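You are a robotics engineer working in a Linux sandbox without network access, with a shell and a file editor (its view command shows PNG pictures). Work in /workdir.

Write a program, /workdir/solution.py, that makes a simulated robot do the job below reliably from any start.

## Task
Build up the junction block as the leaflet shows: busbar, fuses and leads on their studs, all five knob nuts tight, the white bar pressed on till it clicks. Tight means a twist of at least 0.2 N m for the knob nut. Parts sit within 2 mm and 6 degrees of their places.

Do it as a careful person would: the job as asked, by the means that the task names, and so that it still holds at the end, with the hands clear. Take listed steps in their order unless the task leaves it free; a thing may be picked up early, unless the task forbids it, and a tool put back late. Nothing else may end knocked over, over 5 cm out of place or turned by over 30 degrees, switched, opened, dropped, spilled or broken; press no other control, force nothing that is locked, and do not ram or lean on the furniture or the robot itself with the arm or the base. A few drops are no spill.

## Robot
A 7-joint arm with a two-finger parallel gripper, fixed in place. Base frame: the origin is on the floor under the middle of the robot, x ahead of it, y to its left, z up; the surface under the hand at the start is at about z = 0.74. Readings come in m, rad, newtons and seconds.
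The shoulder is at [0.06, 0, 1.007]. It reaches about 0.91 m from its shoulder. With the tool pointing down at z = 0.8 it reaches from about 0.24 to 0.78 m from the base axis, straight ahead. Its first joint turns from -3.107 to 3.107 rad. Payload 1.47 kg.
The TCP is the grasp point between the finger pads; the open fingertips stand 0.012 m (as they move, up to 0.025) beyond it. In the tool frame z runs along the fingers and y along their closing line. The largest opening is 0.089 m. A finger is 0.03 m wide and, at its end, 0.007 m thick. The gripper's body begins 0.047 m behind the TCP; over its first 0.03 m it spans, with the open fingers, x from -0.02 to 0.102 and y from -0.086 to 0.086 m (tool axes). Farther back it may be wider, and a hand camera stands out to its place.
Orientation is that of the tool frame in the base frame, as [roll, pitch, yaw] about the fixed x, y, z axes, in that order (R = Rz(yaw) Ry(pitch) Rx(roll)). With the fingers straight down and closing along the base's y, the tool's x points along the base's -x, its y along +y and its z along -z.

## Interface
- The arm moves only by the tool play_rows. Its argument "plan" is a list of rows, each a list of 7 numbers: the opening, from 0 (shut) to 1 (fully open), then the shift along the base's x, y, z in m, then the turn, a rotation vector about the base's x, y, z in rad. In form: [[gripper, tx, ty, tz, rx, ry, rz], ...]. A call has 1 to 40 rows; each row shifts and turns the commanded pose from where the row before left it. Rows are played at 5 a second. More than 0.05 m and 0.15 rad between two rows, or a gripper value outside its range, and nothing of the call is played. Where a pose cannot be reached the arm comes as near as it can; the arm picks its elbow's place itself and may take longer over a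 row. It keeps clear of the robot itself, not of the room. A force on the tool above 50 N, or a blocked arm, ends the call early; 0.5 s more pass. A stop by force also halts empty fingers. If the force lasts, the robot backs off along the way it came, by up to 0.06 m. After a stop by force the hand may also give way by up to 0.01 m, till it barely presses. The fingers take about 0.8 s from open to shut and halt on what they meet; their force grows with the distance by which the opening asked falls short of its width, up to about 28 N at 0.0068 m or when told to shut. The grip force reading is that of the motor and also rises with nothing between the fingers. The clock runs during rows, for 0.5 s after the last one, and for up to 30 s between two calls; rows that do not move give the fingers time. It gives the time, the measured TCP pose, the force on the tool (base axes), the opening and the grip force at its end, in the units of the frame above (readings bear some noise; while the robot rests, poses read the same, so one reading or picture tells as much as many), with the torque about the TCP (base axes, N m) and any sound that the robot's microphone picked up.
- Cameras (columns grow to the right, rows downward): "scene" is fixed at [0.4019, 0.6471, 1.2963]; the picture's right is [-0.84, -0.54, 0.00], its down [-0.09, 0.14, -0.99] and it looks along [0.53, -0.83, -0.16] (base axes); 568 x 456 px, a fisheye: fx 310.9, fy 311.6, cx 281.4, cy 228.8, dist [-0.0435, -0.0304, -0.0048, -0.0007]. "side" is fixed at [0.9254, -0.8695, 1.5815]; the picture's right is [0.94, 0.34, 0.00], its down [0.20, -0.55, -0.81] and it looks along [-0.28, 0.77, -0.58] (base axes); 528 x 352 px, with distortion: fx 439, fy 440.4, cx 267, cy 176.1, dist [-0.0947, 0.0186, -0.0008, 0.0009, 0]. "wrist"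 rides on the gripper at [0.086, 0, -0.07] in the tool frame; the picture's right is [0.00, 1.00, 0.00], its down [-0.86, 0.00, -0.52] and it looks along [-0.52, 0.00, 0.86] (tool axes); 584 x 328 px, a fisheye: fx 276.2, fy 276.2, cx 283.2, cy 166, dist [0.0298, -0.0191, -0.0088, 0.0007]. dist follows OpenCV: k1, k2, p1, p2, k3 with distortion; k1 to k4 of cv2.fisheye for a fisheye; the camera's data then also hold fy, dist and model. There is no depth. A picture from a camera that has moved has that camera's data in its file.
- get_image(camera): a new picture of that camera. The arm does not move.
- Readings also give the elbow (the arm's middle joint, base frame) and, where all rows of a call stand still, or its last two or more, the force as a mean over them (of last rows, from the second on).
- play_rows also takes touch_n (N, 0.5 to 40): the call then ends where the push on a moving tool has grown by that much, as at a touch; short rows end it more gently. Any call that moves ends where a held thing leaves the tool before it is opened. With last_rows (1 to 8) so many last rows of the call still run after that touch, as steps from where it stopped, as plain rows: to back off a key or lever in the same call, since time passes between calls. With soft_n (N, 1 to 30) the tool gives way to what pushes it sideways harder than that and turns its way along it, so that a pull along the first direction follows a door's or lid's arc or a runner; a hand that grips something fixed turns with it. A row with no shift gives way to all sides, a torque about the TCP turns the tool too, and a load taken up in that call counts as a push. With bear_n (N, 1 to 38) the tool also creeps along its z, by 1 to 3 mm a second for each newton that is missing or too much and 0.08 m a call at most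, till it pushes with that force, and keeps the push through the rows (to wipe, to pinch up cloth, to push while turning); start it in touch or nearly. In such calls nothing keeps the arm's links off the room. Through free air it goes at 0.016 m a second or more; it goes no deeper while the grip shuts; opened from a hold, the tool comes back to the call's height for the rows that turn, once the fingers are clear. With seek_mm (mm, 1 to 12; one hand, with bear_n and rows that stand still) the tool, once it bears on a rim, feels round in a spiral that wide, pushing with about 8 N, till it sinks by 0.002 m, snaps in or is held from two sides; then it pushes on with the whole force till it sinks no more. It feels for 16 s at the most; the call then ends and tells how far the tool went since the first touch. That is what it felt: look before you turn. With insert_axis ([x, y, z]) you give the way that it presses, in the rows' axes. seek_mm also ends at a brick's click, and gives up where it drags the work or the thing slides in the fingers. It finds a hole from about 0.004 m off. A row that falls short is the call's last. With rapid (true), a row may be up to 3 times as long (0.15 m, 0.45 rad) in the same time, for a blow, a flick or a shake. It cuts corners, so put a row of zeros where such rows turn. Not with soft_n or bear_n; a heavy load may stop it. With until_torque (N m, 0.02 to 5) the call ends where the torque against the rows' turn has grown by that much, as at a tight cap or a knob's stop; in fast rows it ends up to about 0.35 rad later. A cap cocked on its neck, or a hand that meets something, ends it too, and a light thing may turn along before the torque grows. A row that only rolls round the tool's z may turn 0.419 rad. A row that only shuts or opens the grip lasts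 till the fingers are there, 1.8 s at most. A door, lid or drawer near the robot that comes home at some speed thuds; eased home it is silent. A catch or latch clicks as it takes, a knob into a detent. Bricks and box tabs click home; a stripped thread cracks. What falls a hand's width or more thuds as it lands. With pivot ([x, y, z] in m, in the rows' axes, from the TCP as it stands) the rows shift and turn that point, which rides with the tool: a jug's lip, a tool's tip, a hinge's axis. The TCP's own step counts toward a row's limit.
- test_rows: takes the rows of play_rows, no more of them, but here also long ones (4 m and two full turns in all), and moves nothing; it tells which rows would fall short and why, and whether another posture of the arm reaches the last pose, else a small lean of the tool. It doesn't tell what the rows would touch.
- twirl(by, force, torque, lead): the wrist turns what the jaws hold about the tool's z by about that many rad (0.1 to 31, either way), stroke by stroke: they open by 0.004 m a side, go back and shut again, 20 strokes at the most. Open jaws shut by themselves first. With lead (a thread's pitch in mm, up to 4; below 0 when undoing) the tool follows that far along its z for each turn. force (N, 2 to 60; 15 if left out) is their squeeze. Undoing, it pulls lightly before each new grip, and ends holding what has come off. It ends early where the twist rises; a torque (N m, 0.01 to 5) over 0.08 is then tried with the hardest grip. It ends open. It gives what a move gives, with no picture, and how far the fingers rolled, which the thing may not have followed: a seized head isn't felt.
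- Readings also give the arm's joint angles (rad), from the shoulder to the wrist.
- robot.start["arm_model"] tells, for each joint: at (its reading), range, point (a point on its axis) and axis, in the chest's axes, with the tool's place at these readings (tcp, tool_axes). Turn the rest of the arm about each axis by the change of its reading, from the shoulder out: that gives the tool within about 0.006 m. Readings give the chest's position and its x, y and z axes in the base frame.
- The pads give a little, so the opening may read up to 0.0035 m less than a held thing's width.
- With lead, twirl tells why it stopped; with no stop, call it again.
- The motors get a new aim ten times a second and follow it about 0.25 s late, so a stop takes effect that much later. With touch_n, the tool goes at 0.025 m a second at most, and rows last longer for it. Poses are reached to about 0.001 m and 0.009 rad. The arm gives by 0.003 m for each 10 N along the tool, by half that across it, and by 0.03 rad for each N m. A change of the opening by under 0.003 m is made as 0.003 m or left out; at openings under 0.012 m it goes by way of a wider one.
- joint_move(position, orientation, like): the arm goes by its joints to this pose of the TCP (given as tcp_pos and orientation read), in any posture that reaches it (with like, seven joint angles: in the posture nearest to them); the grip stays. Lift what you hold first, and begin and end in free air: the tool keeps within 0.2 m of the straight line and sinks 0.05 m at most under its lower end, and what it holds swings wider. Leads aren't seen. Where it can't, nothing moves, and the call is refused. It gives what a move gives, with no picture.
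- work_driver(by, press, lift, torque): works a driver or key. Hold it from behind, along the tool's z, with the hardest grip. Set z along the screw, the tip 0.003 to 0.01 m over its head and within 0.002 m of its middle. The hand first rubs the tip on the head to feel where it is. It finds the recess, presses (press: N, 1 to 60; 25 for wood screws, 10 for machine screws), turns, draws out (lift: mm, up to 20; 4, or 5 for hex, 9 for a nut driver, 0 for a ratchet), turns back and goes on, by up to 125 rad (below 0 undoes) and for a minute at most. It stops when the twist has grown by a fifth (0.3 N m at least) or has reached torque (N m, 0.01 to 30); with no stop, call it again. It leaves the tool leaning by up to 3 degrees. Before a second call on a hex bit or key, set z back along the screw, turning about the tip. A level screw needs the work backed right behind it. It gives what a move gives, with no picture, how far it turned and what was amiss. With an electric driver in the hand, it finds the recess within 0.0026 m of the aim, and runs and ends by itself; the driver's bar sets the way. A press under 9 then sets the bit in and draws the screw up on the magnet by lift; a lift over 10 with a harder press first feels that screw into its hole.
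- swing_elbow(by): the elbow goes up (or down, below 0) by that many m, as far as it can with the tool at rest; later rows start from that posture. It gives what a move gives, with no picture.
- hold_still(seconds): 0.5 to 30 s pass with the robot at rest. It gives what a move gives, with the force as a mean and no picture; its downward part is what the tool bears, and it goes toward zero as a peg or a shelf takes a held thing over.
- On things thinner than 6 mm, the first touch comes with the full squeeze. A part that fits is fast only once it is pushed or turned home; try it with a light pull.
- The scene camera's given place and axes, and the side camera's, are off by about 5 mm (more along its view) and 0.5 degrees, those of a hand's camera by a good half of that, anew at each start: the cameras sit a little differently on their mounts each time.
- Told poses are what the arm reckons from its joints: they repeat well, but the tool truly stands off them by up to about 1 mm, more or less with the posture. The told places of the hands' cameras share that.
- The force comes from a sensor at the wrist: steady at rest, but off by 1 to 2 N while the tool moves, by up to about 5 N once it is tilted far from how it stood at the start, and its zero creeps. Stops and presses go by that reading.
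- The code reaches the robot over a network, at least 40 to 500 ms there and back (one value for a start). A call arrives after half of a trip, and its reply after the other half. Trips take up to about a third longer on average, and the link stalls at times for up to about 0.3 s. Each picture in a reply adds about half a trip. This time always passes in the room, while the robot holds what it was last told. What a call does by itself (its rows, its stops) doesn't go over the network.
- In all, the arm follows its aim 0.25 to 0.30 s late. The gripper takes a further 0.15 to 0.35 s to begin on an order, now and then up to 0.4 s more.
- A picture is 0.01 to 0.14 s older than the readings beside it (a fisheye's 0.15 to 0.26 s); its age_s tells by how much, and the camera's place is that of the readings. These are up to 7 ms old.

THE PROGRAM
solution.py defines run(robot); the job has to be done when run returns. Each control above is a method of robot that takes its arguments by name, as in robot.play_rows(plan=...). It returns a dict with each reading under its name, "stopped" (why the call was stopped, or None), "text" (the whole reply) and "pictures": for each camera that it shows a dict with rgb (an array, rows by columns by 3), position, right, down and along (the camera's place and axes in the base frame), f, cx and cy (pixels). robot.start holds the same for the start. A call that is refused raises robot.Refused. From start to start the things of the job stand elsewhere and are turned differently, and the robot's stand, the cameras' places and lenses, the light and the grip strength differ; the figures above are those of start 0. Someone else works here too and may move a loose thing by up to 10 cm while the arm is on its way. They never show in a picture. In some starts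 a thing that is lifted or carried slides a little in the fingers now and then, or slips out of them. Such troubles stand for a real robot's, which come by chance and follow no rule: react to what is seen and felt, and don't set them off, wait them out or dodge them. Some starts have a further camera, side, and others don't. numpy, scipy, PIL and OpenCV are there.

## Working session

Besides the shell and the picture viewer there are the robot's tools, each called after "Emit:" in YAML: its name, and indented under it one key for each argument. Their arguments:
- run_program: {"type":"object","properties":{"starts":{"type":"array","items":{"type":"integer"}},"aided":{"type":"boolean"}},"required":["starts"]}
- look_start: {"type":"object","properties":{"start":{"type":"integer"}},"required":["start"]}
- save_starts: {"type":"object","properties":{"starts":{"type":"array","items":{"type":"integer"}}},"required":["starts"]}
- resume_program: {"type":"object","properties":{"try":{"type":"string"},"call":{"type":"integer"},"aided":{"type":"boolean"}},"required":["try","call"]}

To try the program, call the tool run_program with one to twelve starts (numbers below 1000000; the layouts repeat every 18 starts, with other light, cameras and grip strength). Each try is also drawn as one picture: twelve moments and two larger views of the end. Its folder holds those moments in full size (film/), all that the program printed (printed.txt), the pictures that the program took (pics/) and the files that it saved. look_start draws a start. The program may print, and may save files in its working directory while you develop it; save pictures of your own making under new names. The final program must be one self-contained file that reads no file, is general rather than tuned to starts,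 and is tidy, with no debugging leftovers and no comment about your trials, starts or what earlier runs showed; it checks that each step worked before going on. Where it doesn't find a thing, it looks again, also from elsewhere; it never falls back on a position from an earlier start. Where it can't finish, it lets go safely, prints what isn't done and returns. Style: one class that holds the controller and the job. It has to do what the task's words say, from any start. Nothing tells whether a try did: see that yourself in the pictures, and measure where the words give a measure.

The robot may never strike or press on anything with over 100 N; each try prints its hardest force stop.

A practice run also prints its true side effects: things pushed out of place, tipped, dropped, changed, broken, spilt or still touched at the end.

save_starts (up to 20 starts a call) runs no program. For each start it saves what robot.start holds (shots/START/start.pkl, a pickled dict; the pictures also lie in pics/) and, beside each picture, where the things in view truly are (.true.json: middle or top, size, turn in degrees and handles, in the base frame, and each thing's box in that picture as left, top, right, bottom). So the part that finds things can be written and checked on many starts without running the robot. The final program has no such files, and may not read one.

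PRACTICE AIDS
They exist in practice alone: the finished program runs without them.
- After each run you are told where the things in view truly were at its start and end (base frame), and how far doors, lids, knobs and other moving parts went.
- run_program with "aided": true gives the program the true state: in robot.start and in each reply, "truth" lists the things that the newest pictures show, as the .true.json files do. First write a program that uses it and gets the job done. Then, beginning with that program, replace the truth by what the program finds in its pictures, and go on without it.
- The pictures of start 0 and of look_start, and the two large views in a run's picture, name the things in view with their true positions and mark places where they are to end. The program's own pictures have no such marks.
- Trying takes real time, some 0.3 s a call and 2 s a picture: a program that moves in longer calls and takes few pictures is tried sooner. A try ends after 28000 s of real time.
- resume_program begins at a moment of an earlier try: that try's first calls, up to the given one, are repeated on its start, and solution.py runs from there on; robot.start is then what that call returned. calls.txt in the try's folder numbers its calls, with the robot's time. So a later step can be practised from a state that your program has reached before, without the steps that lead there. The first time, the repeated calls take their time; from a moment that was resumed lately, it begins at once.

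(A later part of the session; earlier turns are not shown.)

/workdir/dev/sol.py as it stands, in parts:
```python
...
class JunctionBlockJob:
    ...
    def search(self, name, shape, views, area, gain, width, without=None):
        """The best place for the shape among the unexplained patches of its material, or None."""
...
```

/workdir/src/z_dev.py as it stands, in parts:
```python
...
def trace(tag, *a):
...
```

Emit:
run_program:
  starts: [72,74,75,77,78,79,81,82,83,84]
  aided: true

```text
start 72: the program ran to its end; ended at 1255 s after 606 calls; force stops 0; side effects: none; picture: runs/034_start72/film.png
truly, at the start (base frame, m): copper busbar middle [0.788, 0.08, 0.759], turned -38.0 degrees; yellow strip fuse middle [0.711, -0.123, 0.747], turned -3.0 degrees; blue strip fuse middle [0.608, -0.059, 0.747], turned -90.0 degrees; red battery lead middle [0.604, 0.411, 0.746], turned -133.0 degrees; yellow battery lead middle [0.508, 0.087, 0.746], turned 47.0 degrees; blue battery lead middle [0.371, 0.291, 0.746], turned 33.0 degrees; knob nut middle [0.539, 0.136, 0.754], turned 129.0 degrees; knob nut middle [0.808, -0.169, 0.754], turned 135.0 degrees; knob nut middle [0.802, 0.203, 0.754], turned 24.0 degrees; knob nut middle [0.643, 0.011, 0.754], turned -21.0 degrees; knob nut middle [0.669, 0.129, 0.754], turned 2.0 degrees; white clamp bar middle [0.464, 0.458, 0.747], turned -61.0 degrees; green strip fuse middle [0.693, -0.056, 0.747], turned -45.0 degrees; nut board middle [0.771, 0.059, 0.749], turned -38.0 degrees
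truly, at the end (base frame, m): copper busbar middle [0.633, 0.279, 0.781], turned 135.0 degrees; yellow strip fuse middle [0.577, 0.301, 0.787], turned -45.0 degrees; blue strip fuse middle [0.654, 0.224, 0.787], turned -45.0 degrees; red battery lead middle [0.57, 0.217, 0.789], turned -45.0 degrees; yellow battery lead middle [0.514, 0.238, 0.791], turned -45.0 degrees; blue battery lead middle [0.592, 0.161, 0.791], turned -45.0 degrees; knob nut middle [0.594, 0.319, 0.798], turned -66.0 degrees; knob nut middle [0.636, 0.205, 0.801], turned -112.0 degrees; knob nut middle [0.633, 0.28, 0.8], turned -151.0 degrees; knob nut middle [0.672, 0.241, 0.798], turned 122.0 degrees; knob nut middle [0.558, 0.283, 0.801], turned 5.0 degrees; white clamp bar middle [0.537, 0.184, 0.806], turned 135.0 degrees; nut board middle [0.771, 0.059, 0.749], turned -38.0 degrees; green strip fuse middle [0.693, -0.056, 0.747], turned -45.0 degrees; leaflet middle [0.796, 0.451, 0.873], turned -50.0 degrees
The junction block is built up.

start 74: the program ran to its end; ended at 1151 s after 565 calls; force stops 0; side effects: none; picture: runs/034_start74/film.png
truly, at the start (base frame, m): copper busbar middle [0.405, -0.523, 0.759], turned -141.0 degrees; yellow strip fuse middle [0.192, -0.591, 0.747], turned -2.0 degrees; blue strip fuse middle [0.49, -0.06, 0.747], turned -33.0 degrees; red battery lead middle [0.841, 0.111, 0.746], turned -16.0 degrees; yellow battery lead middle [0.705, -0.037, 0.746], turned -178.0 degrees; blue battery lead middle [0.647, -0.319, 0.746], turned -48.0 degrees; knob nut middle [0.48, -0.376, 0.754], turned 12.0 degrees; knob nut middle [0.298, -0.289, 0.754], turned 38.0 degrees; knob nut middle [0.197, -0.377, 0.754],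 turned 106.0 degrees; knob nut middle [0.324, -0.138, 0.754], turned 140.0 degrees; knob nut middle [0.428, -0.413, 0.762], turned -85.0 degrees; white clamp bar middle [0.861, -0.165, 0.747], turned 164.0 degrees; green strip fuse middle [0.226, -0.339, 0.747], turned -135.0 degrees; nut board middle [0.388, -0.502, 0.749], turned -141.0 degrees
truly, at the end (base frame, m): copper busbar middle [0.563, -0.279, 0.781], turned -135.0 degrees; yellow strip fuse middle [0.583, -0.223, 0.787], turned 45.0 degrees; blue strip fuse middle [0.506, -0.3, 0.787], turned -135.0 degrees; red battery lead middle [0.499, -0.217, 0.789], turned -135.0 degrees; yellow battery lead middle [0.521, -0.161, 0.791], turned -135.0 degrees; blue battery lead middle [0.444, -0.238, 0.791], turned -135.0 degrees; knob nut middle [0.601, -0.241, 0.798], turned -135.0 degrees; knob nut middle [0.524, -0.318, 0.798], turned 126.0 degrees; knob nut middle [0.488, -0.283, 0.801], turned -111.0 degrees; knob nut middle [0.565, -0.205, 0.801], turned -110.0 degrees; knob nut middle [0.562, -0.28, 0.8], turned 176.0 degrees; white clamp bar middle [0.467, -0.184, 0.806], turned -135.0 degrees; green strip fuse middle [0.226, -0.339, 0.747], turned -135.0 degrees; nut board middle [0.388, -0.502, 0.749], turned -141.0 degrees; leaflet middle [0.734, -0.445, 0.873], turned -131.0 degrees
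The junction block is built up.

start 75: the program ran to its end; ended at 1407 s after 555 calls; force stops 0; side effects: none; picture: runs/034_start75/film.png
truly, at the start (base frame, m): copper busbar middle [0.345, -0.664, 0.759], turned -162.0 degrees; yellow strip fuse middle [0.322, -0.462, 0.747], turned 144.0 degrees; blue strip fuse middle [0.377, -0.402, 0.747], turned -166.0 degrees; red battery lead middle [0.566, -0.173, 0.746], turned -89.0 degrees; yellow battery lead middle [0.704, -0.25, 0.746], turned -47.0 degrees; blue battery lead middle [0.716, -0.074, 0.746], turned -55.0 degrees; knob nut middle [0.428, -0.261, 0.754], turned -175.0 degrees; knob nut middle [0.4, -0.343, 0.754], turned -133.0 degrees; knob nut middle [0.13, -0.577, 0.754], turned 25.0 degrees; knob nut middle [0.408, -0.482, 0.754], turned 106.0 degrees; knob nut middle [0.658, -0.5, 0.754], turned 56.0 degrees; white clamp bar middle [0.778, -0.351, 0.747], turned -127.0 degrees; green strip fuse middle [0.262, -0.516, 0.747], turned -135.0 degrees
truly, at the end (base frame, m): copper busbar middle [0.598, -0.456, 0.781], turned 45.0 degrees; yellow strip fuse middle [0.618, -0.399, 0.787], turned 45.0 degrees; blue strip fuse middle [0.542, -0.477, 0.787], turned -135.0 degrees; red battery lead middle [0.535, -0.393, 0.789], turned -135.0 degrees; yellow battery lead middle [0.555, -0.337, 0.791], turned -135.0 degrees; blue battery lead middle [0.479, -0.414, 0.791], turned -135.0 degrees; knob nut middle [0.559, -0.495, 0.798], turned 28.0 degrees; knob nut middle [0.598, -0.456, 0.8], turned 144.0 degrees; knob nut middle [0.523, -0.459, 0.801], turned -167.0 degrees; knob nut middle [0.637, -0.417, 0.798], turned -55.0 degrees; knob nut middle [0.601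, -0.381, 0.801], turned -114.0 degrees; white clamp bar middle [0.502, -0.361, 0.806], turned 45.0 degrees; green strip fuse middle [0.262, -0.516, 0.747], turned -135.0 degrees; nut board middle [0.337, -0.639, 0.749], turned -162.0 degrees; leaflet middle [0.812, -0.562, 0.873], turned -129.0 degrees
The junction block is built up.

start 77: the program ran to its end; ended at 1193 s after 637 calls; force stops 0; side effects: none; picture: runs/034_start77/film.png
truly, at the start (base frame, m): copper busbar middle [0.723, -0.162, 0.759], turned -71.0 degrees; yellow strip fuse middle [0.591, -0.25, 0.747], turned 176.0 degrees; blue strip fuse middle [0.487, -0.041, 0.747], turned -145.0 degrees; red battery lead middle [0.664, 0.405, 0.746], turned -97.0 degrees; yellow battery lead middle [0.525, 0.272, 0.746], turned 127.0 degrees; blue battery lead middle [0.559, 0.594, 0.746], turned 71.0 degrees; knob nut middle [0.712, 0.002, 0.754], turned 75.0 degrees; knob nut middle [0.587, -0.182, 0.753], turned 110.0 degrees; knob nut middle [0.717, -0.03, 0.754], turned 173.0 degrees; knob nut middle [0.489, 0.175, 0.754], turned -5.0 degrees; knob nut middle [0.595, -0.321, 0.754], turned 12.0 degrees; white clamp bar middle [0.728, 0.545, 0.747], turned 52.0 degrees; green strip fuse middle [0.55, -0.13, 0.747], turned -90.0 degrees; nut board middle [0.698, -0.171, 0.749], turned -71.0 degrees
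truly, at the end (base frame, m): copper busbar middle [0.745, 0.15, 0.781], turned -90.0 degrees; yellow strip fuse middle [0.72, 0.205, 0.787], turned -90.0 degrees; blue strip fuse middle [0.72, 0.095, 0.787], turned -90.0 degrees; red battery lead middle [0.657, 0.149, 0.789], turned -90.0 degrees; yellow battery lead middle [0.632, 0.204, 0.791], turned -90.0 degrees; blue battery lead middle [0.631, 0.095, 0.791], turned -90.0 degrees; knob nut middle [0.695, 0.205, 0.801], turned -85.0 degrees; knob nut middle [0.745, 0.095, 0.798], turned 17.0 degrees; knob nut middle [0.745, 0.205, 0.798], turned 34.0 degrees; knob nut middle [0.745, 0.15, 0.8], turned 95.0 degrees; knob nut middle [0.695, 0.095, 0.801], turned -172.0 degrees; white clamp bar middle [0.61, 0.15, 0.806], turned 90.0 degrees; green strip fuse middle [0.55, -0.13, 0.747], turned -90.0 degrees; leaflet middle [0.953, 0.155, 0.873], turned -101.0 degrees; nut board middle [0.698, -0.171, 0.749], turned -71.0 degrees
The junction block is built up.

start 78: the program ran to its end; ended at 1008 s after 511 calls; force stops 0; side effects: none; picture: runs/034_start78/film.png
truly, at the start (base frame, m): copper busbar middle [0.546, -0.252, 0.759], turned -96.0 degrees; yellow strip fuse middle [0.354, -0.177, 0.747], turned 79.0 degrees; blue strip fuse middle [0.461, -0.51, 0.747], turned 42.0 degrees; red battery lead middle [0.498, 0.44, 0.746], turned 98.0 degrees; yellow battery lead middle [0.406, 0.155, 0.746], turned 154.0 degrees; blue battery lead middle [0.463, 0.335, 0.746], turned 84.0 degrees; knob nut middle [0.63, -0.16, 0.754], turned -132.0 degrees; knob nut middle [0.653, -0.063, 0.754], turned 130.0 degrees; knob nut middle [0.306, -0.362, 0.754], turned -172.0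 degrees; knob nut middle [0.653, -0.26, 0.754], turned 81.0 degrees; knob nut middle [0.368, -0.088, 0.754], turned -73.0 degrees; white clamp bar middle [0.654, 0.169, 0.747], turned 85.0 degrees; green strip fuse middle [0.4, -0.28, 0.747], turned -90.0 degrees; nut board middle [0.52, -0.249, 0.749], turned -96.0 degrees
truly, at the end (base frame, m): copper busbar middle [0.595, 0.0, 0.781], turned 89.0 degrees; yellow strip fuse middle [0.571, 0.055, 0.787], turned 90.0 degrees; blue strip fuse middle [0.57, -0.055, 0.787], turned 90.0 degrees; red battery lead middle [0.507, 0.0, 0.789], turned -90.0 degrees; yellow battery lead middle [0.481, 0.055, 0.791], turned -90.0 degrees; blue battery lead middle [0.482, -0.056, 0.791], turned -90.0 degrees; knob nut middle [0.595, 0.0, 0.8], turned 29.0 degrees; knob nut middle [0.595, 0.055, 0.798], turned 59.0 degrees; knob nut middle [0.545, -0.055, 0.801], turned -13.0 degrees; knob nut middle [0.545, 0.055, 0.801], turned -149.0 degrees; knob nut middle [0.595, -0.055, 0.798], turned 57.0 degrees; white clamp bar middle [0.46, 0.0, 0.806], turned -90.0 degrees; nut board middle [0.52, -0.249, 0.749], turned -96.0 degrees; green strip fuse middle [0.4, -0.28, 0.747], turned -90.0 degrees; leaflet middle [0.804, -0.018, 0.873], turned -85.0 degrees
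The junction block is built up.

start 79: the program ran to its end; ended at 1324 s after 691 calls; force stops 0; side effects: none; picture: runs/034_start79/film.png
truly, at the start (base frame, m): copper busbar middle [0.367, -0.48, 0.759], turned -135.0 degrees; yellow strip fuse middle [0.253, -0.621, 0.747], turned -51.0 degrees; blue strip fuse middle [0.528, -0.463, 0.747], turned 6.0 degrees; red battery lead middle [0.852, 0.013, 0.746], turned -155.0 degrees; yellow battery lead middle [0.463, -0.068, 0.746], turned 123.0 degrees; blue battery lead middle [0.796, -0.24, 0.746], turned -60.0 degrees; knob nut middle [0.175, -0.421, 0.754], turned -44.0 degrees; knob nut middle [0.284, -0.304, 0.754], turned 166.0 degrees; knob nut middle [0.235, -0.571, 0.754], turned -98.0 degrees; knob nut middle [0.371, -0.248, 0.754], turned -73.0 degrees; knob nut middle [0.431, -0.351, 0.754], turned 15.0 degrees; white clamp bar middle [0.654, -0.094, 0.747], turned 148.0 degrees; green strip fuse middle [0.262, -0.375, 0.747], turned -135.0 degrees; nut board middle [0.348, -0.461, 0.749], turned -135.0 degrees
truly, at the end (base frame, m): copper busbar middle [0.598, -0.315, 0.781], turned -135.0 degrees; yellow strip fuse middle [0.618, -0.258, 0.787], turned 45.0 degrees; blue strip fuse middle [0.541, -0.335, 0.787], turned 46.0 degrees; red battery lead middle [0.536, -0.252, 0.789], turned -135.0 degrees; yellow battery lead middle [0.557, -0.196, 0.791], turned -135.0 degrees; blue battery lead middle [0.478, -0.274, 0.791], turned -134.0 degrees; knob nut middle [0.601, -0.24, 0.801], turned 34.0 degrees; knob nut middle [0.559, -0.354, 0.798], turned -177.0 degrees; knob nut middle [0.523, -0.318, 0.801], turned 14.0 degrees; knob nut middle [0.598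, -0.315, 0.8], turned 5.0 degrees; knob nut middle [0.637, -0.276, 0.798], turned 179.0 degrees; white clamp bar middle [0.502, -0.219, 0.806], turned -135.0 degrees; green strip fuse middle [0.262, -0.375, 0.747], turned -135.0 degrees; nut board middle [0.348, -0.461, 0.749], turned -135.0 degrees; leaflet middle [0.831, -0.432, 0.873], turned -137.0 degrees
yellow lead: it is no longer where it was
nut: a move ended early (stopped in row 5: the held thing left the tool; the commanded pose is now the measured one)
nut: a move ended early (stopped in row 11: the held thing left the tool; the commanded pose is now the measured one)
The junction block is built up.

start 81: the program ran to its end; ended at 1111 s after 552 calls; force stops 0; side effects: none; picture: runs/034_start81/film.png
truly, at the start (base frame, m): copper busbar middle [0.359, -0.475, 0.759], turned -125.0 degrees; yellow strip fuse middle [0.42, -0.126, 0.747], turned -32.0 degrees; blue strip fuse middle [0.451, -0.532, 0.747], turned 92.0 degrees; red battery lead middle [0.675, -0.058, 0.746], turned -166.0 degrees; yellow battery lead middle [0.485, -0.139, 0.746], turned -52.0 degrees; blue battery lead middle [0.771, 0.076, 0.746], turned 14.0 degrees; knob nut middle [0.23, -0.416, 0.754], turned 98.0 degrees; knob nut middle [0.511, -0.442, 0.754], turned 136.0 degrees; knob nut middle [0.149, -0.376, 0.754], turned -86.0 degrees; knob nut middle [0.386, -0.27, 0.754], turned 94.0 degrees; knob nut middle [0.562, -0.422, 0.754], turned 150.0 degrees; white clamp bar middle [0.754, -0.153, 0.747], turned -140.0 degrees; green strip fuse middle [0.262, -0.375, 0.747], turned -135.0 degrees
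truly, at the end (base frame, m): copper busbar middle [0.598, -0.315, 0.781], turned 45.0 degrees; yellow strip fuse middle [0.619, -0.258, 0.787], turned -135.0 degrees; blue strip fuse middle [0.541, -0.336, 0.787], turned 45.0 degrees; red battery lead middle [0.534, -0.252, 0.789], turned -135.0 degrees; yellow battery lead middle [0.556, -0.196, 0.791], turned -135.0 degrees; blue battery lead middle [0.479, -0.273, 0.791], turned -135.0 degrees; knob nut middle [0.601, -0.24, 0.801], turned -176.0 degrees; knob nut middle [0.598, -0.315, 0.8], turned 25.0 degrees; knob nut middle [0.523, -0.318, 0.801], turned 88.0 degrees; knob nut middle [0.559, -0.354, 0.798], turned -9.0 degrees; knob nut middle [0.637, -0.276, 0.798], turned 150.0 degrees; white clamp bar middle [0.502, -0.219, 0.806], turned 45.0 degrees; green strip fuse middle [0.262, -0.375, 0.747], turned -135.0 degrees; nut board middle [0.338, -0.46, 0.749], turned -125.0 degrees; leaflet middle [0.745, -0.476, 0.873], turned -128.0 degrees
The junction block is built up.

start 82: the program ran to its end; ended at 1068 s after 519 calls; force stops 0; side effects: none; picture: runs/034_start82/film.png
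truly, at the start (base frame, m): copper busbar middle [0.423, -0.516, 0.759], turned -130.0 degrees; yellow strip fuse middle [0.152, -0.486, 0.747], turned 129.0 degrees; blue strip fuse middle [0.353, -0.232, 0.747], turned 48.0 degrees; red battery lead middle [0.537, -0.046, 0.746], turned -24.0 degrees; yellow battery lead middle [0.841, 0.058, 0.746], turned 44.0 degrees; blue battery lead middle [0.756, -0.052, 0.746], turned 48.0 degrees; knob nut middle [0.401, -0.347, 0.754], turned -157.0 degrees; knob nut middle [0.213, -0.411, 0.754], turned 58.0 degrees; knob nut middle [0.171, -0.553, 0.754], turned 43.0 degrees; knob nut middle [0.405, -0.473, 0.762], turned 154.0 degrees; knob nut middle [0.338, -0.361, 0.754], turned -107.0 degrees; white clamp bar middle [0.885, -0.158, 0.747], turned -106.0 degrees; green strip fuse middle [0.262, -0.375, 0.747], turned -135.0 degrees; nut board middle [0.402, -0.499, 0.749], turned -130.0 degrees
truly, at the end (base frame, m): copper busbar middle [0.598, -0.315, 0.781], turned -135.0 degrees; yellow strip fuse middle [0.619, -0.257, 0.787], turned -135.0 degrees; blue strip fuse middle [0.541, -0.336, 0.787], turned 45.0 degrees; red battery lead middle [0.534, -0.252, 0.789], turned -135.0 degrees; yellow battery lead middle [0.557, -0.196, 0.791], turned -135.0 degrees; blue battery lead middle [0.479, -0.273, 0.791], turned -135.0 degrees; knob nut middle [0.637, -0.276, 0.798], turned 78.0 degrees; knob nut middle [0.601, -0.24, 0.801], turned -130.0 degrees; knob nut middle [0.523, -0.318, 0.801], turned -153.0 degrees; knob nut middle [0.598, -0.315, 0.8], turned 11.0 degrees; knob nut middle [0.559, -0.354, 0.798], turned 53.0 degrees; white clamp bar middle [0.502, -0.219, 0.806], turned -135.0 degrees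; green strip fuse middle [0.262, -0.375, 0.747], turned -135.0 degrees; nut board middle [0.402, -0.499, 0.749], turned -130.0 degrees; leaflet middle [0.79, -0.492, 0.873], turned -134.0 degrees
The junction block is built up.

start 83: the program ran to its end; ended at 1119 s after 514 calls; force stops 0; side effects: none; picture: runs/034_start83/film.png
truly, at the start (base frame, m): copper busbar middle [0.384, -0.44, 0.759], turned -133.0 degrees; yellow strip fuse middle [0.208, -0.398, 0.747], turned 26.0 degrees; blue strip fuse middle [0.364, -0.189, 0.747], turned -16.0 degrees; red battery lead middle [0.608, -0.013, 0.746], turned -135.0 degrees; yellow battery lead middle [0.739, 0.022, 0.746], turned 46.0 degrees; blue battery lead middle [0.903, -0.113, 0.746], turned -87.0 degrees; knob nut middle [0.64, -0.373, 0.754], turned 160.0 degrees; knob nut middle [0.501, -0.411, 0.754], turned -108.0 degrees; knob nut middle [0.395, -0.521, 0.754], turned -84.0 degrees; knob nut middle [0.217, -0.527, 0.754], turned -6.0 degrees; knob nut middle [0.444, -0.136, 0.754], turned -57.0 degrees; white clamp bar middle [0.91, 0.083, 0.747], turned 126.0 degrees; green strip fuse middle [0.297, -0.339, 0.747], turned -135.0 degrees; nut board middle [0.365, -0.422, 0.749], turned -133.0 degrees
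truly, at the end (base frame, m): copper busbar middle [0.633, -0.28, 0.781], turned -135.0 degrees; yellow strip fuse middle [0.655, -0.223, 0.787], turned 45.0 degrees; blue strip fuse middle [0.577, -0.301, 0.787], turned 45.0 degrees; red battery lead middle [0.571, -0.217, 0.789], turned -135.0 degrees; yellow battery lead middle [0.592, -0.16, 0.791], turned -135.0 degrees; blue battery lead middle [0.514, -0.238, 0.791], turned -135.0 degrees; knob nut middle [0.672, -0.241, 0.798], turned -144.0 degrees; knob nut middle [0.633, -0.279, 0.8], turned 11.0 degrees; knob nut middle [0.636, -0.205, 0.801], turned 85.0 degrees; knob nut middle [0.558, -0.282, 0.801], turned 177.0 degrees; knob nut middle [0.594, -0.318, 0.798], turned -37.0 degrees; white clamp bar middle [0.537, -0.184, 0.806], turned -135.0 degrees; green strip fuse middle [0.297, -0.339, 0.747], turned -135.0 degrees; nut board middle [0.365, -0.422, 0.749], turned -133.0 degrees; leaflet middle [0.72, -0.501, 0.873], turned -133.0 degrees
The junction block is built up.

start 84: the program ran to its end; ended at 1063 s after 506 calls; force stops 0; side effects: none; picture: runs/034_start84/film.png
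truly, at the start (base frame, m): copper busbar middle [0.294, -0.52, 0.759], turned -134.0 degrees; yellow strip fuse middle [0.08, -0.636, 0.747], turned -96.0 degrees; blue strip fuse middle [0.265, -0.262, 0.747], turned -149.0 degrees; red battery lead middle [0.718, -0.102, 0.746], turned -103.0 degrees; yellow battery lead middle [0.402, -0.185, 0.746], turned -91.0 degrees; blue battery lead middle [0.632, -0.368, 0.746], turned -22.0 degrees; knob nut middle [0.262, -0.363, 0.754], turned -163.0 degrees; knob nut middle [0.471, -0.538, 0.754], turned -144.0 degrees; knob nut middle [0.325, -0.618, 0.754], turned -48.0 degrees; knob nut middle [0.429, -0.508, 0.754], turned 97.0 degrees; knob nut middle [0.211, -0.674, 0.754], turned -14.0 degrees; white clamp bar middle [0.698, -0.227, 0.747], turned -38.0 degrees; green strip fuse middle [0.191, -0.445, 0.747], turned -135.0 degrees; nut board middle [0.275, -0.502, 0.749], turned -134.0 degrees
truly, at the end (base frame, m): copper busbar middle [0.527, -0.386, 0.781], turned 45.0 degrees; yellow strip fuse middle [0.548, -0.328, 0.787], turned -135.0 degrees; blue strip fuse middle [0.47, -0.406, 0.787], turned -135.0 degrees; red battery lead middle [0.464, -0.323, 0.789], turned -135.0 degrees; yellow battery lead middle [0.485, -0.266, 0.791], turned -135.0 degrees; blue battery lead middle [0.408, -0.343, 0.791], turned -135.0 degrees; knob nut middle [0.488, -0.424, 0.798], turned 0.0 degrees; knob nut middle [0.527, -0.386, 0.8], turned -113.0 degrees; knob nut middle [0.53, -0.311, 0.801], turned 104.0 degrees; knob nut middle [0.566, -0.347, 0.798], turned -51.0 degrees; knob nut middle [0.452, -0.389, 0.801], turned 125.0 degrees; white clamp bar middle [0.431, -0.29, 0.806], turned 45.0 degrees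; nut board middle [0.275, -0.502, 0.749], turned -134.0 degrees; green strip fuse middle [0.191, -0.445, 0.747], turned -135.0 degrees; leaflet middle [0.737, -0.521, 0.873], turned -143.0 degrees
red lead: a move ended early (stopped in row 5: the held thing left the tool; the commanded pose is now the measured one)
The junction block is built up.
```

```bash
cd /workdir && cat > dev/summ.py <<'E'
import sys,glob,re
for d in sorted(sum([glob.glob('/workdir/runs/'+a) for a in sys.argv[1:]],[])):
    L=open(d+'/trace.txt').read().split('\n'); out=[]; last=''
    for l in L:
        w=l.split()
        if len(w)<3: continue
        f=lambda key:float(re.search(key+r' (-?[\d.]+)',l).group(1))
        if w[1]=='PRINT' and 'built up' not in l: out.append(w[0]+' '+' '.join(w[2:])[:70])
        elif w[2]=='identify':
            last=' '.join(w[3:5]).replace(' at','')
            if 'none' in l or f('sup')<.29 or f('right')<.76: out.append(f'{w[0]} weak id {last} '+('none' if 'none' in l else f'sup {f("sup")} right {f("right")}'))
        elif w[2]=='hover' and (f('sup')<.25 or f('right')<.65): out.append(f'{w[0]} hover {last} sup {f("sup")} right {f("right")}')
        elif w[2]=='gripped' and f('short')>0: out.append(f'{w[0]} grip short {f("short")} {last}')
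        elif w[2]=='thread' and f('short')>(12 if 'nut' in last else 8 if last=='bar' else 4): out.append(f'{w[0]} thread {last} short {f("short")}')
        elif w[2]=='start' and w[3:5]!=['True','True']: out.append(f'{w[0]} start {w[3:7]}')
        elif w[2]=='stroke' and w[4]!='True': out.append(f'{w[0]} stroke stop left {w[3]}')
        elif w[2]=='twirl' and 'torque asked' not in l: out.append(f'{w[0]} twirl again')
        elif w[2]=='press' and not('snap' in l and w[3]=='24'): out.append(f'{w[0]} press {w[3]} {"snap" in l}')
        elif w[2]=='seated' and (f('sup')<.27 or f('right')<.72): out.append(f'{w[0]} seated {last} sup {f("sup")} right {f("right")}')
        elif w[2] in('down','wipe','unwind'): out.append(f'{w[0]} {w[2]} {last}')
        elif 'Traceback' in l: out.append('CRASH')
    print(d[-12:],L[-2][:32],'|','; '.join(out))
E
python dev/summ.py '034_*'
```

```text
/034_start72 cpu 107.930173602 table 740.3 mo | #56 down nut; #165 thread yellow lead short 10.6; #188 thread red lead short 9.3; #209 down nut; #329 stroke stop left 1.6; #405 down nut; #424 down nut; #443 down nut; #518 down nut
/034_start74 cpu 86.472199787 table 740.5 mou | #102 thread yellow fuse short 12.8; #148 thread yellow lead short 11.7; #169 down red lead; #267 start ['True', 'False', '4.3', '0.1']; #276 start ['True', 'False', '3.9', '0.3']; #341 start ['True', 'False', '3.3', '-0.1']; #400 down nut; #405 unwind nut; #529 down bar; #557 press 24 False; #561 press 31 True
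/034_start75 cpu 87.2157543 table 739.9 mount | #56 down bar; #75 down blue fuse; #94 down busbar; #159 thread yellow fuse short 13.9; #204 thread yellow lead short 11.7; #248 down nut; #547 press 24 False; #551 press 31 True
/034_start77 cpu 97.626295271 table 741.19999 | #102 thread yellow fuse short 13.5; #124 down blue lead; #165 down yellow lead; #206 down red lead; #288 stroke stop left 2.3; #351 stroke stop left 1.7; #371 down nut; #446 down nut; #465 down nut; #581 stroke stop left 2.0; #601 down bar; #629 press 24 False; #633 press 31 True
/034_start78 cpu 100.252767292 table 740.1 mo | #58 thread busbar short 15.0; #81 thread blue fuse short 13.4; #126 thread blue lead short 10.5; #149 thread yellow lead short 8.8; #172 thread red lead short 10.1; #295 stroke stop left 2.4; #356 stroke stop left 2.6; #417 stroke stop left 2.6; #478 stroke stop left 2.9; #481 seated nut sup 0.25 right 0.99
/034_start79 cpu 95.177252156 table 740.19999 | #58 thread busbar short 12.6; #103 thread yellow fuse short 14.3; #124 down blue lead; #145 thread blue lead short 11.8; #159 hover yellow lead sup 0.03 right 0.0; #159 yellow lead: it is no longer where it was; #180 thread yellow lead short 13.7; #201 down red lead; #292 stroke stop left 1.9; #476 weak id nut sup 0.38 right 0.74; #486 nut: a move ended early (stopped in row 5: the held thing left the too; #494 weak id nut none none; #511 down nut; #529 nut: a move ended early (stopped in row 11: the held thing left the to; #537 weak id nut none none; #543 weak id nut none none; #569 down nut; #639 down bar; #658 down bar; #679 thread bar short 9.2
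/034_start81 cpu 75.234829221 table 739.6 mou | #56 down yellow lead; #99 thread blue fuse short 12.8; #123 thread yellow fuse short 13.2; #146 thread blue lead short 8.8; #200 weak id nut none none; #319 stroke stop left 2.5; #388 stroke stop left 2.9; #455 stroke stop left 2.4; #516 stroke stop left 3.0; #522 unwind nut
/034_start82 cpu 70.799335908 table 739.8 mou | #58 thread busbar short 12.1; #103 thread yellow fuse short 13.9; #126 thread blue lead short 12.3; #147 down yellow lead; #168 thread yellow lead short 11.7; #191 thread red lead short 11.5; #483 down bar; #511 press 24 False; #515 press 31 True
/034_start83 cpu 72.857436892 table 740.40000 | #122 down blue lead; #248 stroke stop left 1.6; #482 down bar
/034_start84 cpu 73.46106949 table 740.1 moun | #58 thread busbar short 11.0; #103 thread yellow fuse short 13.5; #166 red lead: a move ended early (stopped in row 5: the held thing left th; #187 thread red lead short 10.6; #498 press 24 False; #502 press 31 True
```

```bash
cd /workdir && grep -v -e test_rows runs/034_start74/trace.txt | sed -n '/^#2[45][0-9]/,/^#35[0-9]/p' | cut -c1-200 | grep -v stroke; tail -1 runs/034_start74/trace.txt; grep -h "stroke.*False" runs/034_*/trace.txt | cut -c1-110; grep -h " start " runs/034_*/trace.txt | awk '{print $4,$5,$6,$7}' | sort | uniq -c | sort -k1nr | head -30
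```

```text
#242 t=465 !! twirl the twist at the wrist rose to the torque asked for [] [0.6006, -0.2416, 0.8275] 0.0403
#244 t=467 seated nut [-0.7 0.6 0.0 | [-0.  -0.   0.4]] sup 0.49 right 0.89
#250 t=475 identify nut at [ 427.3 -411.5  762.3] yaw 0 tilt 0.0 list -0 sup 0.42 right 0.95 news 0.91 [(0, 2.3), (16, 2.09), (48, 2.04)] TRUE [ 0.7 -1.5 -0.3] tilt 0
#253 t=478 hover [-0.02 -0.05  0.  ] sup 0.34 right 0.93 cost 0.0 state [ -0.84 551.64 789.    -1.75   0.     0.  ] q7 1.538
#256 t=484 gripped short 0.0 F=[0.1 0.6 0.4] Tz=0.01 w=27.3 
#257 t=484 reference [-0.3 0.1 -0.0 | [ 0. -0.  0.]] 0.22  w=27.3 TRUE [ 0.4 -0.1  0.3] tilt 2
#261 t=494 inspect [0.0 -0.0 0.0 | [ 0.  0. -0.]] 0.21 [0.0 -0.1 0.6 | [-0. -0. -0.]] 0.29 px 0.0 w=27.3 TRUE [1.9 0.2 0.1] tilt 2
#263 t=497 thread short 8.1 block [-0.06 -0.2 ] sup 0.36 off [ 0.44 -0.2   8.11] F=[0.5 0.1 0.2] Tz=0.01 w=27.3
#267 t=504 start True False 4.3 0.1 F=[0.2 0.3 0. ] Tz=0.01 w=27.3
#270 t=508 inspect [0.0 0.1 0.0 | [ 0.  0. -0.]] 0.35 [0.0 0.1 0.2 | [ 0.  0. -0.]] 0.34 px 0.0 w=27.3 TRUE [0.9 1.1 0.7] tilt 6
#272 t=510 thread short 7.9 block [ 0.21 -0.16] sup 0.38 off [ 0.23 -0.02  7.91] F=[ 0.9 -0.1  0.1] Tz=0.01 w=27.3
#276 t=518 start True False 3.9 0.3 F=[0.2 0.5 0.2] Tz=0.00 w=27.3
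#279 t=522 inspect [-0.0 0.1 -0.0 | [-0. -0.  0.]] 0.24 [-0.0 0.1 -0.5 | [-0.  0. -0.]] 0.35 px 0.0 w=26.2 TRUE [ 0.3  1.1 -0.4] tilt 6
#281 t=524 thread short 7.8 block [ 0.07 -0.35] sup 0.39 off [ 0.24 -0.29  7.85] F=[0.6 0.4 0.9] Tz=-0.01 w=26.2
#285 t=531 start True True -0.6 -0.6 F=[1.7 0.9 0.8] Tz=0.01 w=26.2
#316 t=618 !! twirl the twist at the wrist rose to the torque asked for [] [0.5622, -0.2802, 0.8286] 0.0403
#318 t=620 seated nut [-0.1 1.0 0.0 | [ 0.  -0.   0.2]] sup 0.38 right 0.96
#324 t=628 identify nut at [ 297.8 -288.2  754.3] yaw 0 tilt 0.0 list -0 sup 0.40 right 0.94 news 0.89 [(0, 2.29), (90, 1.72), (70, 1.67)] TRUE [ 0.2 -0.8 -0.3] tilt 0
#327 t=631 hover [-0.74 -0.13  0.  ] sup 0.43 right 0.92 cost 0.0 state [ -0.88 373.63 781.    -0.23   0.     0.  ] q7 0.302
#330 t=636 gripped short 0.0 F=[ 0.1 -0.1  0.8] Tz=0.02 w=26.2 
#331 t=636 reference [-0.5 -0.1 -0.0 | [-0. -0.  0.]] 0.29  w=26.2 TRUE [ 1.9 -0.3  0.3] tilt 0
#335 t=644 inspect [0.0 0.0 0.0 | [-0. -0.  0.]] 0.14 [0.0 -0.0 1.0 | [ 0. -0.  0.]] 0.25 px 0.0 w=26.2 TRUE [2.3 0.2 0.4] tilt 0
#337 t=646 thread short 8.4 block [-0.08 -0.51] sup 0.44 off [ 0.39 -0.22  8.35] F=[ 0.5 -1.1  0.5] Tz=0.01 w=26.2
#341 t=653 start True False 3.3 -0.1 F=[0.2 0.  0.7] Tz=0.01 w=26.2
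#344 t=658 inspect [-0.1 0.1 -0.0 | [-0.  0.  0.]] 0.34 [0.0 0.2 -0.2 | [ 0.  0. -0.]] 0.34 px 0.0 w=26.2 TRUE [2.1 0.5 0.3] tilt 5
#346 t=660 thread short 7.8 block [ 0.4  -0.36] sup 0.47 off [-0.02 -0.23  7.76] F=[-0.1  0.1  1.2] Tz=0.01 w=26.2
#350 t=667 start True True -1.1 -1.1 F=[1.4 0.1 0.7] Tz=-0.02 w=26.2
cpu 86.472199787 table 740.5 mount [0.4 5.0 -2.5 | [ 0.4 -0.3  0.1]] block [561.6 -279.9 740.5 | [ -0.    0.  -45.1]]
#329 t=666 stroke 1.6 False [ 0.   -0.65 41.1 ] F=[ 0.4 -1.2  0.8] Tz=-0.07 w=26.2 stopped in row 12: the torq
#288 t=495 stroke 2.3 False [-0.34  0.54 40.3 ] F=[ 1.4 -2.3 -0.3] Tz=-0.08 w=26.4 stopped in row 11: the torq
#351 t=618 stroke 1.7 False [-0.38  0.24 40.6 ] F=[ 4.2 -0.2  0.1] Tz=-0.11 w=26.4 stopped in row 11: the torq
#581 t=1096 stroke 2.0 False [-0.42  1.19 39.9 ] F=[-0.4 -1.5 -0.2] Tz=-0.14 w=26.4 stopped in row 11: the tor
#295 t=580 stroke 2.4 False [-0.98 -0.16 40.3 ] F=[ 1.6 -0.4  0.5] Tz=-0.12 w=26.2 stopped in row 11: the torq
#356 t=702 stroke 2.6 False [-1.35  1.54 40.6 ] F=[-1.   1.7  0.2] Tz=-0.20 w=26.2 stopped in row 11: the torq
#417 t=821 stroke 2.6 False [-0.8  -0.08 40.4 ] F=[ 1.4 -1.3  0.2] Tz=-0.07 w=26.2 stopped in row 11: the torq
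#478 t=942 stroke 2.9 False [-0.75 -0.28 40.6 ] F=[0.1 0.1 0.6] Tz=-0.19 w=26.2 stopped in row 11: the torque 
#292 t=512 stroke 1.9 False [ 0.5  -1.02 42.8 ] F=[-1.5  1.1  0.1] Tz=-0.05 w=26.5 stopped in row 11: the torq
#319 t=627 stroke 2.5 False [-0.24  0.01 40.7 ] F=[ 3.3 -2.7 -0.1] Tz=-0.18 w=26.2 stopped in row 10: the torq
#388 t=771 stroke 2.9 False [-0.96  1.5  40.8 ] F=[ 1.3 -0.6 -0.1] Tz=-0.26 w=26.2 stopped in row 7: the torqu
#455 t=907 stroke 2.4 False [-1.06 -0.05 41.2 ] F=[-0.6 -2.1 -0.3] Tz=0.08 w=26.2 stopped in row 12: the torqu
#516 t=1037 stroke 3.0 False [ 0.11  1.05 41.7 ] F=[-1.3  0.6  0. ] Tz=-0.23 w=26.2 stopped in row 11: the tor
#248 t=463 stroke 1.6 False [-0.6  -1.21 40.7 ] F=[ 0.1  0.2 -0.1] Tz=-0.13 w=26.4 stopped in row 11: the torq
      9 True True -1.0 -1.0
      5 True True -0.6 -0.6
      5 True True -0.8 -0.8
      5 True True -0.9 -0.9
      4 True True -0.7 -0.7
      4 True True -1.1 -1.1
      4 True True -1.3 -1.3
      2 True True -1.2 -1.2
      2 True True -2.2 -2.2
      1 True False 3.3 -0.1
      1 True False 3.9 0.3
      1 True False 4.3 0.1
      1 True True -0.2 -0.2
      1 True True -0.7 -0.8
      1 True True -0.8 -0.9
      1 True True -1.0 -1.1
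      1 True True -1.4 -1.4
      1 True True -1.6 -1.6
      1 True True -1.7 -1.7
      1 True True -2.1 -2.1
      1 True True -2.4 -2.4
      1 True True 0.1 -0.4
```

```bash
cd /workdir && grep -v -e test_rows runs/034_start79/trace.txt | sed -n '/^#47[0-9]/,$p' | cut -c1-230 | grep -v stroke; grep -h "^#20[0-9]\|^#21[0-9]" runs/034_start81/trace.txt | cut -c1-230
```

```text
#470 t=931 seated nut [0.6 -1.0 -0.0 | [ 0.  -0.   0.4]] sup 0.50 right 0.77
#476 t=939 identify nut at [ 234.3 -569.7  754. ] yaw 180 tilt 180.0 list -180 sup 0.38 right 0.74 news 0.69 [(179, 2.05), (70, 1.51), (89, 1.33)] TRUE [ 0.7 -1.3  0. ] tilt 180
#479 t=943 hover [0.86 0.63 0.  ] sup 0.48 right 0.91 cost 1.6 state [ -1.3  598.29 777.45  -1.42   0.51   0.08] q7 0.798
#482 t=948 gripped short 0.0 F=[-1.8 -0.7 -0.3] Tz=0.00 w=17.2 
#483 t=948 reference [-0.6 0.1 -0.0 | [-0. -0. -0.]] 0.18  w=17.2 TRUE [ 1.2 -0.4 -0.7] tilt 180
#486 t=953 !! play_rows stopped in row 5: the held thing left the tool; the commanded pose is now the measured one [] [0.2217, -0.5754, 0.8263] 0.0
#486 PRINT nut: a move ended early (stopped in row 5: the held thing left the tool; the commanded pose is now the measured one)
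#494 t=963 identify nut none [] 
#500 t=969 identify nut at [ 232.7 -654.5  754. ] yaw -180 tilt 180.0 list -180 sup 0.37 right 0.76 news 0.70 [(179, 2.08), (70, 1.56), (90, 1.39)] TRUE [ 1.3 -0.5  0. ] tilt 180
#503 t=972 hover [-0.09 -0.68  0.  ] sup 0.46 right 0.92 cost 1.7 state [ -1.29 678.03 777.45   1.5   -0.52   0.04] q7 -1.3
#506 t=978 gripped short 0.0 F=[-1.8 -0.5 -0.1] Tz=-0.02 w=17.2 
#507 t=978 reference [-0.1 0.1 -0.0 | [-0. -0.  0.]] 0.27  w=17.2 TRUE [ 1.2 -0.2 -0.8] tilt 180
#511 t=991 down short -1.7 F=[-2.  -0.5  0.6] Tz=0.03 w=17.2 [ -1.28 618.85 770.1   -1.54  -1.05  -0.04]
#519 t=1002 identify nut at [ 212.4 -599.1  753.7] yaw 30 tilt 90.0 list -175 sup 0.30 right 0.88 news 0.80 [(90, 2.1), (70, 1.95), (0, 1.53)] TRUE [ 0.6 -1.9 -0.7] tilt 90
#522 t=1006 hover [-0.62  0.09 -0.  ] sup 0.45 right 0.93 cost 2.0 state [ -1.35 621.4  771.01  -1.36   0.51   0.11] q7 0.81
#525 t=1012 gripped short 0.0 F=[-2.  -0.4 -0.4] Tz=-0.03 w=27.3 
#526 t=1012 reference [-0.6 0.0 -0.0 | [0. 0. 0.]] 0.09  w=27.3 TRUE [-0.8 -0.7  1.1] tilt 90
#529 t=1018 !! play_rows stopped in row 11: the held thing left the tool; the commanded pose is now the measured one [] [0.1868, -0.607, 0.8205] 0.0
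#529 PRINT nut: a move ended early (stopped in row 11: the held thing left the tool; the commanded pose is now the measured one)
#537 t=1029 identify nut none [] 
#543 t=1036 identify nut none [] 
#558 t=1058 identify nut at [ 247.2 -595.8  752.2] yaw -107 tilt 70.5 list -0 sup 0.36 right 0.89 news 0.82 [(70, 2.25), (89, 2.01), (0, 1.67)] TRUE [-0.2 -1.2 -0.2] tilt 71
#561 t=1060 hover [-0.47 -0.25  0.  ] sup 0.39 right 0.94 cost 0.7 state [ -1.28 633.11 774.05  -0.59   0.11   0.17] q7 0.342
#564 t=1065 gripped short 0.0 F=[-2.3 -0.6  0.1] Tz=-0.06 w=27.3 
#565 t=1065 reference [-0.0 0.1 0.0 | [ 0. -0.  0.]] 0.13  w=27.3 TRUE [0.3 0.8 0.2] tilt 70
#569 t=1076 down short 0.2 F=[-2.1 -0.2  1.1] Tz=0.09 w=26.9 [ -1.25 619.12 771.    -1.53  -1.03  -0.04]
#577 t=1087 identify nut at [ 237.3 -593.   754. ] yaw 0 tilt 0.0 list -0 sup 0.42 right 0.90 news 0.83 [(0, 2.27), (89, 1.79), (70, 1.72)] TRUE [ 0.7 -1.   0. ] tilt 0
#580 t=1090 hover [-1.13  0.13  0.  ] sup 0.49 right 0.90 cost 0.0 state [ -1.28 618.9  780.7    0.1    0.     0.  ] q7 -0.279
#583 t=1094 gripped short 0.0 F=[-2.1 -0.4  0.3] Tz=0.01 w=26.5 
#584 t=1094 reference [0.1 0.1 -0.0 | [-0. -0. -0.]] 0.22  w=26.5 TRUE [ 1.4 -0.5 -0.1] tilt 0
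#588 t=1103 inspect [0.0 0.0 0.0 | [ 0. -0.  0.]] 0.14 [0.0 0.0 1.1 | [ 0. -0. -0.]] 0.35 px 0.0 w=26.5 TRUE [ 1.1 -0.6  0.3] tilt 0
#590 t=1106 thread short 8.5 block [-0.3   0.41] sup 0.52 off [ 0.25 -0.76  8.45] F=[-2.2 -0.2  0.8] Tz=0.03 w=26.5
#594 t=1112 start True True -2.2 -2.2 F=[ 1.  -2.6 -0.1] Tz=0.02 w=26.5
#620 t=1214 !! twirl the twist at the wrist rose to the torque asked for [] [0.5232, -0.3178, 0.8272] 0.0406
#622 t=1216 seated nut [0.1 0.8 0.0 | [ 0.  -0.   0.3]] sup 0.43 right 0.97
#628 t=1223 identify bar at [652.2 -92.9 748.2] yaw 148 tilt 90.0 list 90 sup 0.54 right 0.86 news 0.82 [(89, 2.4), (0, 2.36)] TRUE [ 1.8 -1.1 -1.2] tilt 0
#631 t=1227 hover [ 0.24 -0.03  0.  ] sup 0.53 right 0.96 cost 0.0 state [ -0.16 599.4  775.7   -0.4    0.     0.  ] q7 0.351
#634 t=1232 gripped short 0.0 F=[-2.  -0.8  0.4] Tz=0.02 w=16.0 
#635 t=1232 reference [0.1 0.7 0.0 | [-0.   0.1  0.2]] 0.44  w=16.0 TRUE [ 1.3 -0.5  1.2] tilt 1
#639 t=1241 down short 1.2 F=[-1.7 -0.4  0.8] Tz=0.16 w=16.0 [ -0.12 606.08 768.1   -0.29  -0.88   0.26]
#647 t=1253 identify bar at [656.9 -90.9 748.2] yaw 156 tilt 90.0 list 90 sup 0.52 right 0.93 news 0.87 [(90, 2.44), (0, 2.24)] TRUE [ 0.1  0.9 -0.2] tilt 90
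#650 t=1258 hover [-1.73  0.19 -0.  ] sup 0.75 right 0.97 cost 0.3 state [ -0.15 603.82 775.7   -0.26   0.     0.  ] q7 0.223
#653 t=1263 gripped short 0.0 F=[-2.2 -0.8  0.6] Tz=0.02 w=14.0 
#654 t=1263 reference [0.1 0.6 -0.0 | [-0.  -0.1  0. ]] 0.51  w=14.0 TRUE [ 1.7 -0.   0.2] tilt 90
#658 t=1272 down short -0.5 F=[-2.3 -0.9  0.3] Tz=-0.26 w=14.0 [ -0.12 600.93 767.2    0.04   0.92   0.03]
#666 t=1284 identify bar at [658.9 -53.3 747.2] yaw 175 tilt 0.0 list -0 sup 0.55 right 0.89 news 0.80 [(0, 2.42), (89, 2.35)] TRUE [ 0.1 -0.7 -0.2] tilt 0
#669 t=1289 hover [-0.79 -1.26 -0.  ] sup 0.80 right 0.95 cost 0.3 state [ -0.09 601.28 767.7    0.     0.     0.  ] q7 -0.002
#672 t=1294 gripped short 0.0 F=[-2.2 -1.3  0.6] Tz=0.02 w=16.0 
#673 t=1294 reference [-0.0 0.7 0.0 | [ 0.  -0.1 -0. ]] 0.76  w=16.0 TRUE [ 0.7 -0.2  0.2] tilt 0
#677 t=1299 inspect [0.0 0.1 0.0 | [0.  0.1 0.1]] 0.83 [0.2 0.1 0.7 | [ 0.  -0.4  0.1]] 0.89 px 0.0 w=16.0 TRUE [ 1.3 -1.3 -0. ] tilt 0
#679 t=1302 thread short 9.2 block [-0.86 -0.32] sup 0.53 off [ 0.43 -0.31  9.23] F=[-1.9 -1.8  0.5] Tz=0.05 w=16.0
#680 t=1306 !! play_rows stopped in row 6: it sank and bears again, or is held from two sides; the commanded pose is now the measured one [] [0.5017, -0.2199, 0.8274] 0.016
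#680 t=1306 thread short 0.7 block [-0.86 -0.32] sup 0.53 off [ 2.13 -2.28  0.72] F=[-1.7 -2.2  2.2] Tz=0.02 w=16.0
#686 t=1317 !! play_rows  ['heard: snap'] [0.5015, -0.2176, 0.8375] 0.0
#687 t=1320 press 24  snap [0.43 0.18 0.01] F=[-3.2 -0.7  3. ] Tz=0.02 w=0.0  []
#690 t=1323 seated bar [-0.9 -0.8 -0.0 | [-0. -0.  1.]] sup 0.38 right 0.96
#690 PRINT The junction block is built up.
cpu 95.177252156 table 740.1999999999999 mount [3.0 1.9 -2.9 | [ 0.  -0.1 -0.5]] block [597.3 -313.7 740.2 | [ -0.   -0.  -44.9]]
#200 t=373 identify nut none [] 
#206 t=385 identify nut at [ 628.4 -414.8  753.3] yaw -0 tilt 0.0 list 0 sup 0.41 right 0.94 news 0.89 [(0, 2.31), (89, 1.78), (70, 1.75)] TRUE [-0.4  0.8  0.7] tilt 0
#209 t=388 hover [ 0.22  0.83 -0.  ] sup 0.41 right 0.93 cost 0.2 state [ -0.63 703.7  780.1    2.27   0.     0.  ] q7 -2.445
#212 t=394 gripped short 0.0 F=[-0.2  0.1 -0. ] Tz=0.00 w=27.4 
#213 t=394 reference [-0.4 -0.1 -0.0 | [0. 0. 0.]] 0.24  w=27.4 TRUE [ 0.1 -0.4 -0.6] tilt 0
#217 t=399 inspect [0.0 0.0 0.0 | [-0.  0.  0.]] 0.32 [-0.0 0.0 0.2 | [-0.  0. -0.]] 0.34 px 0.0 w=27.4 TRUE [-0.1  0.1  0.2] tilt 0
#219 t=402 thread short 8.0 block [-0.04  0.66] sup 0.34 off [-0.18 -0.03  8.  ] F=[-0.2  0.2  0.3] Tz=0.01 w=27.4
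```

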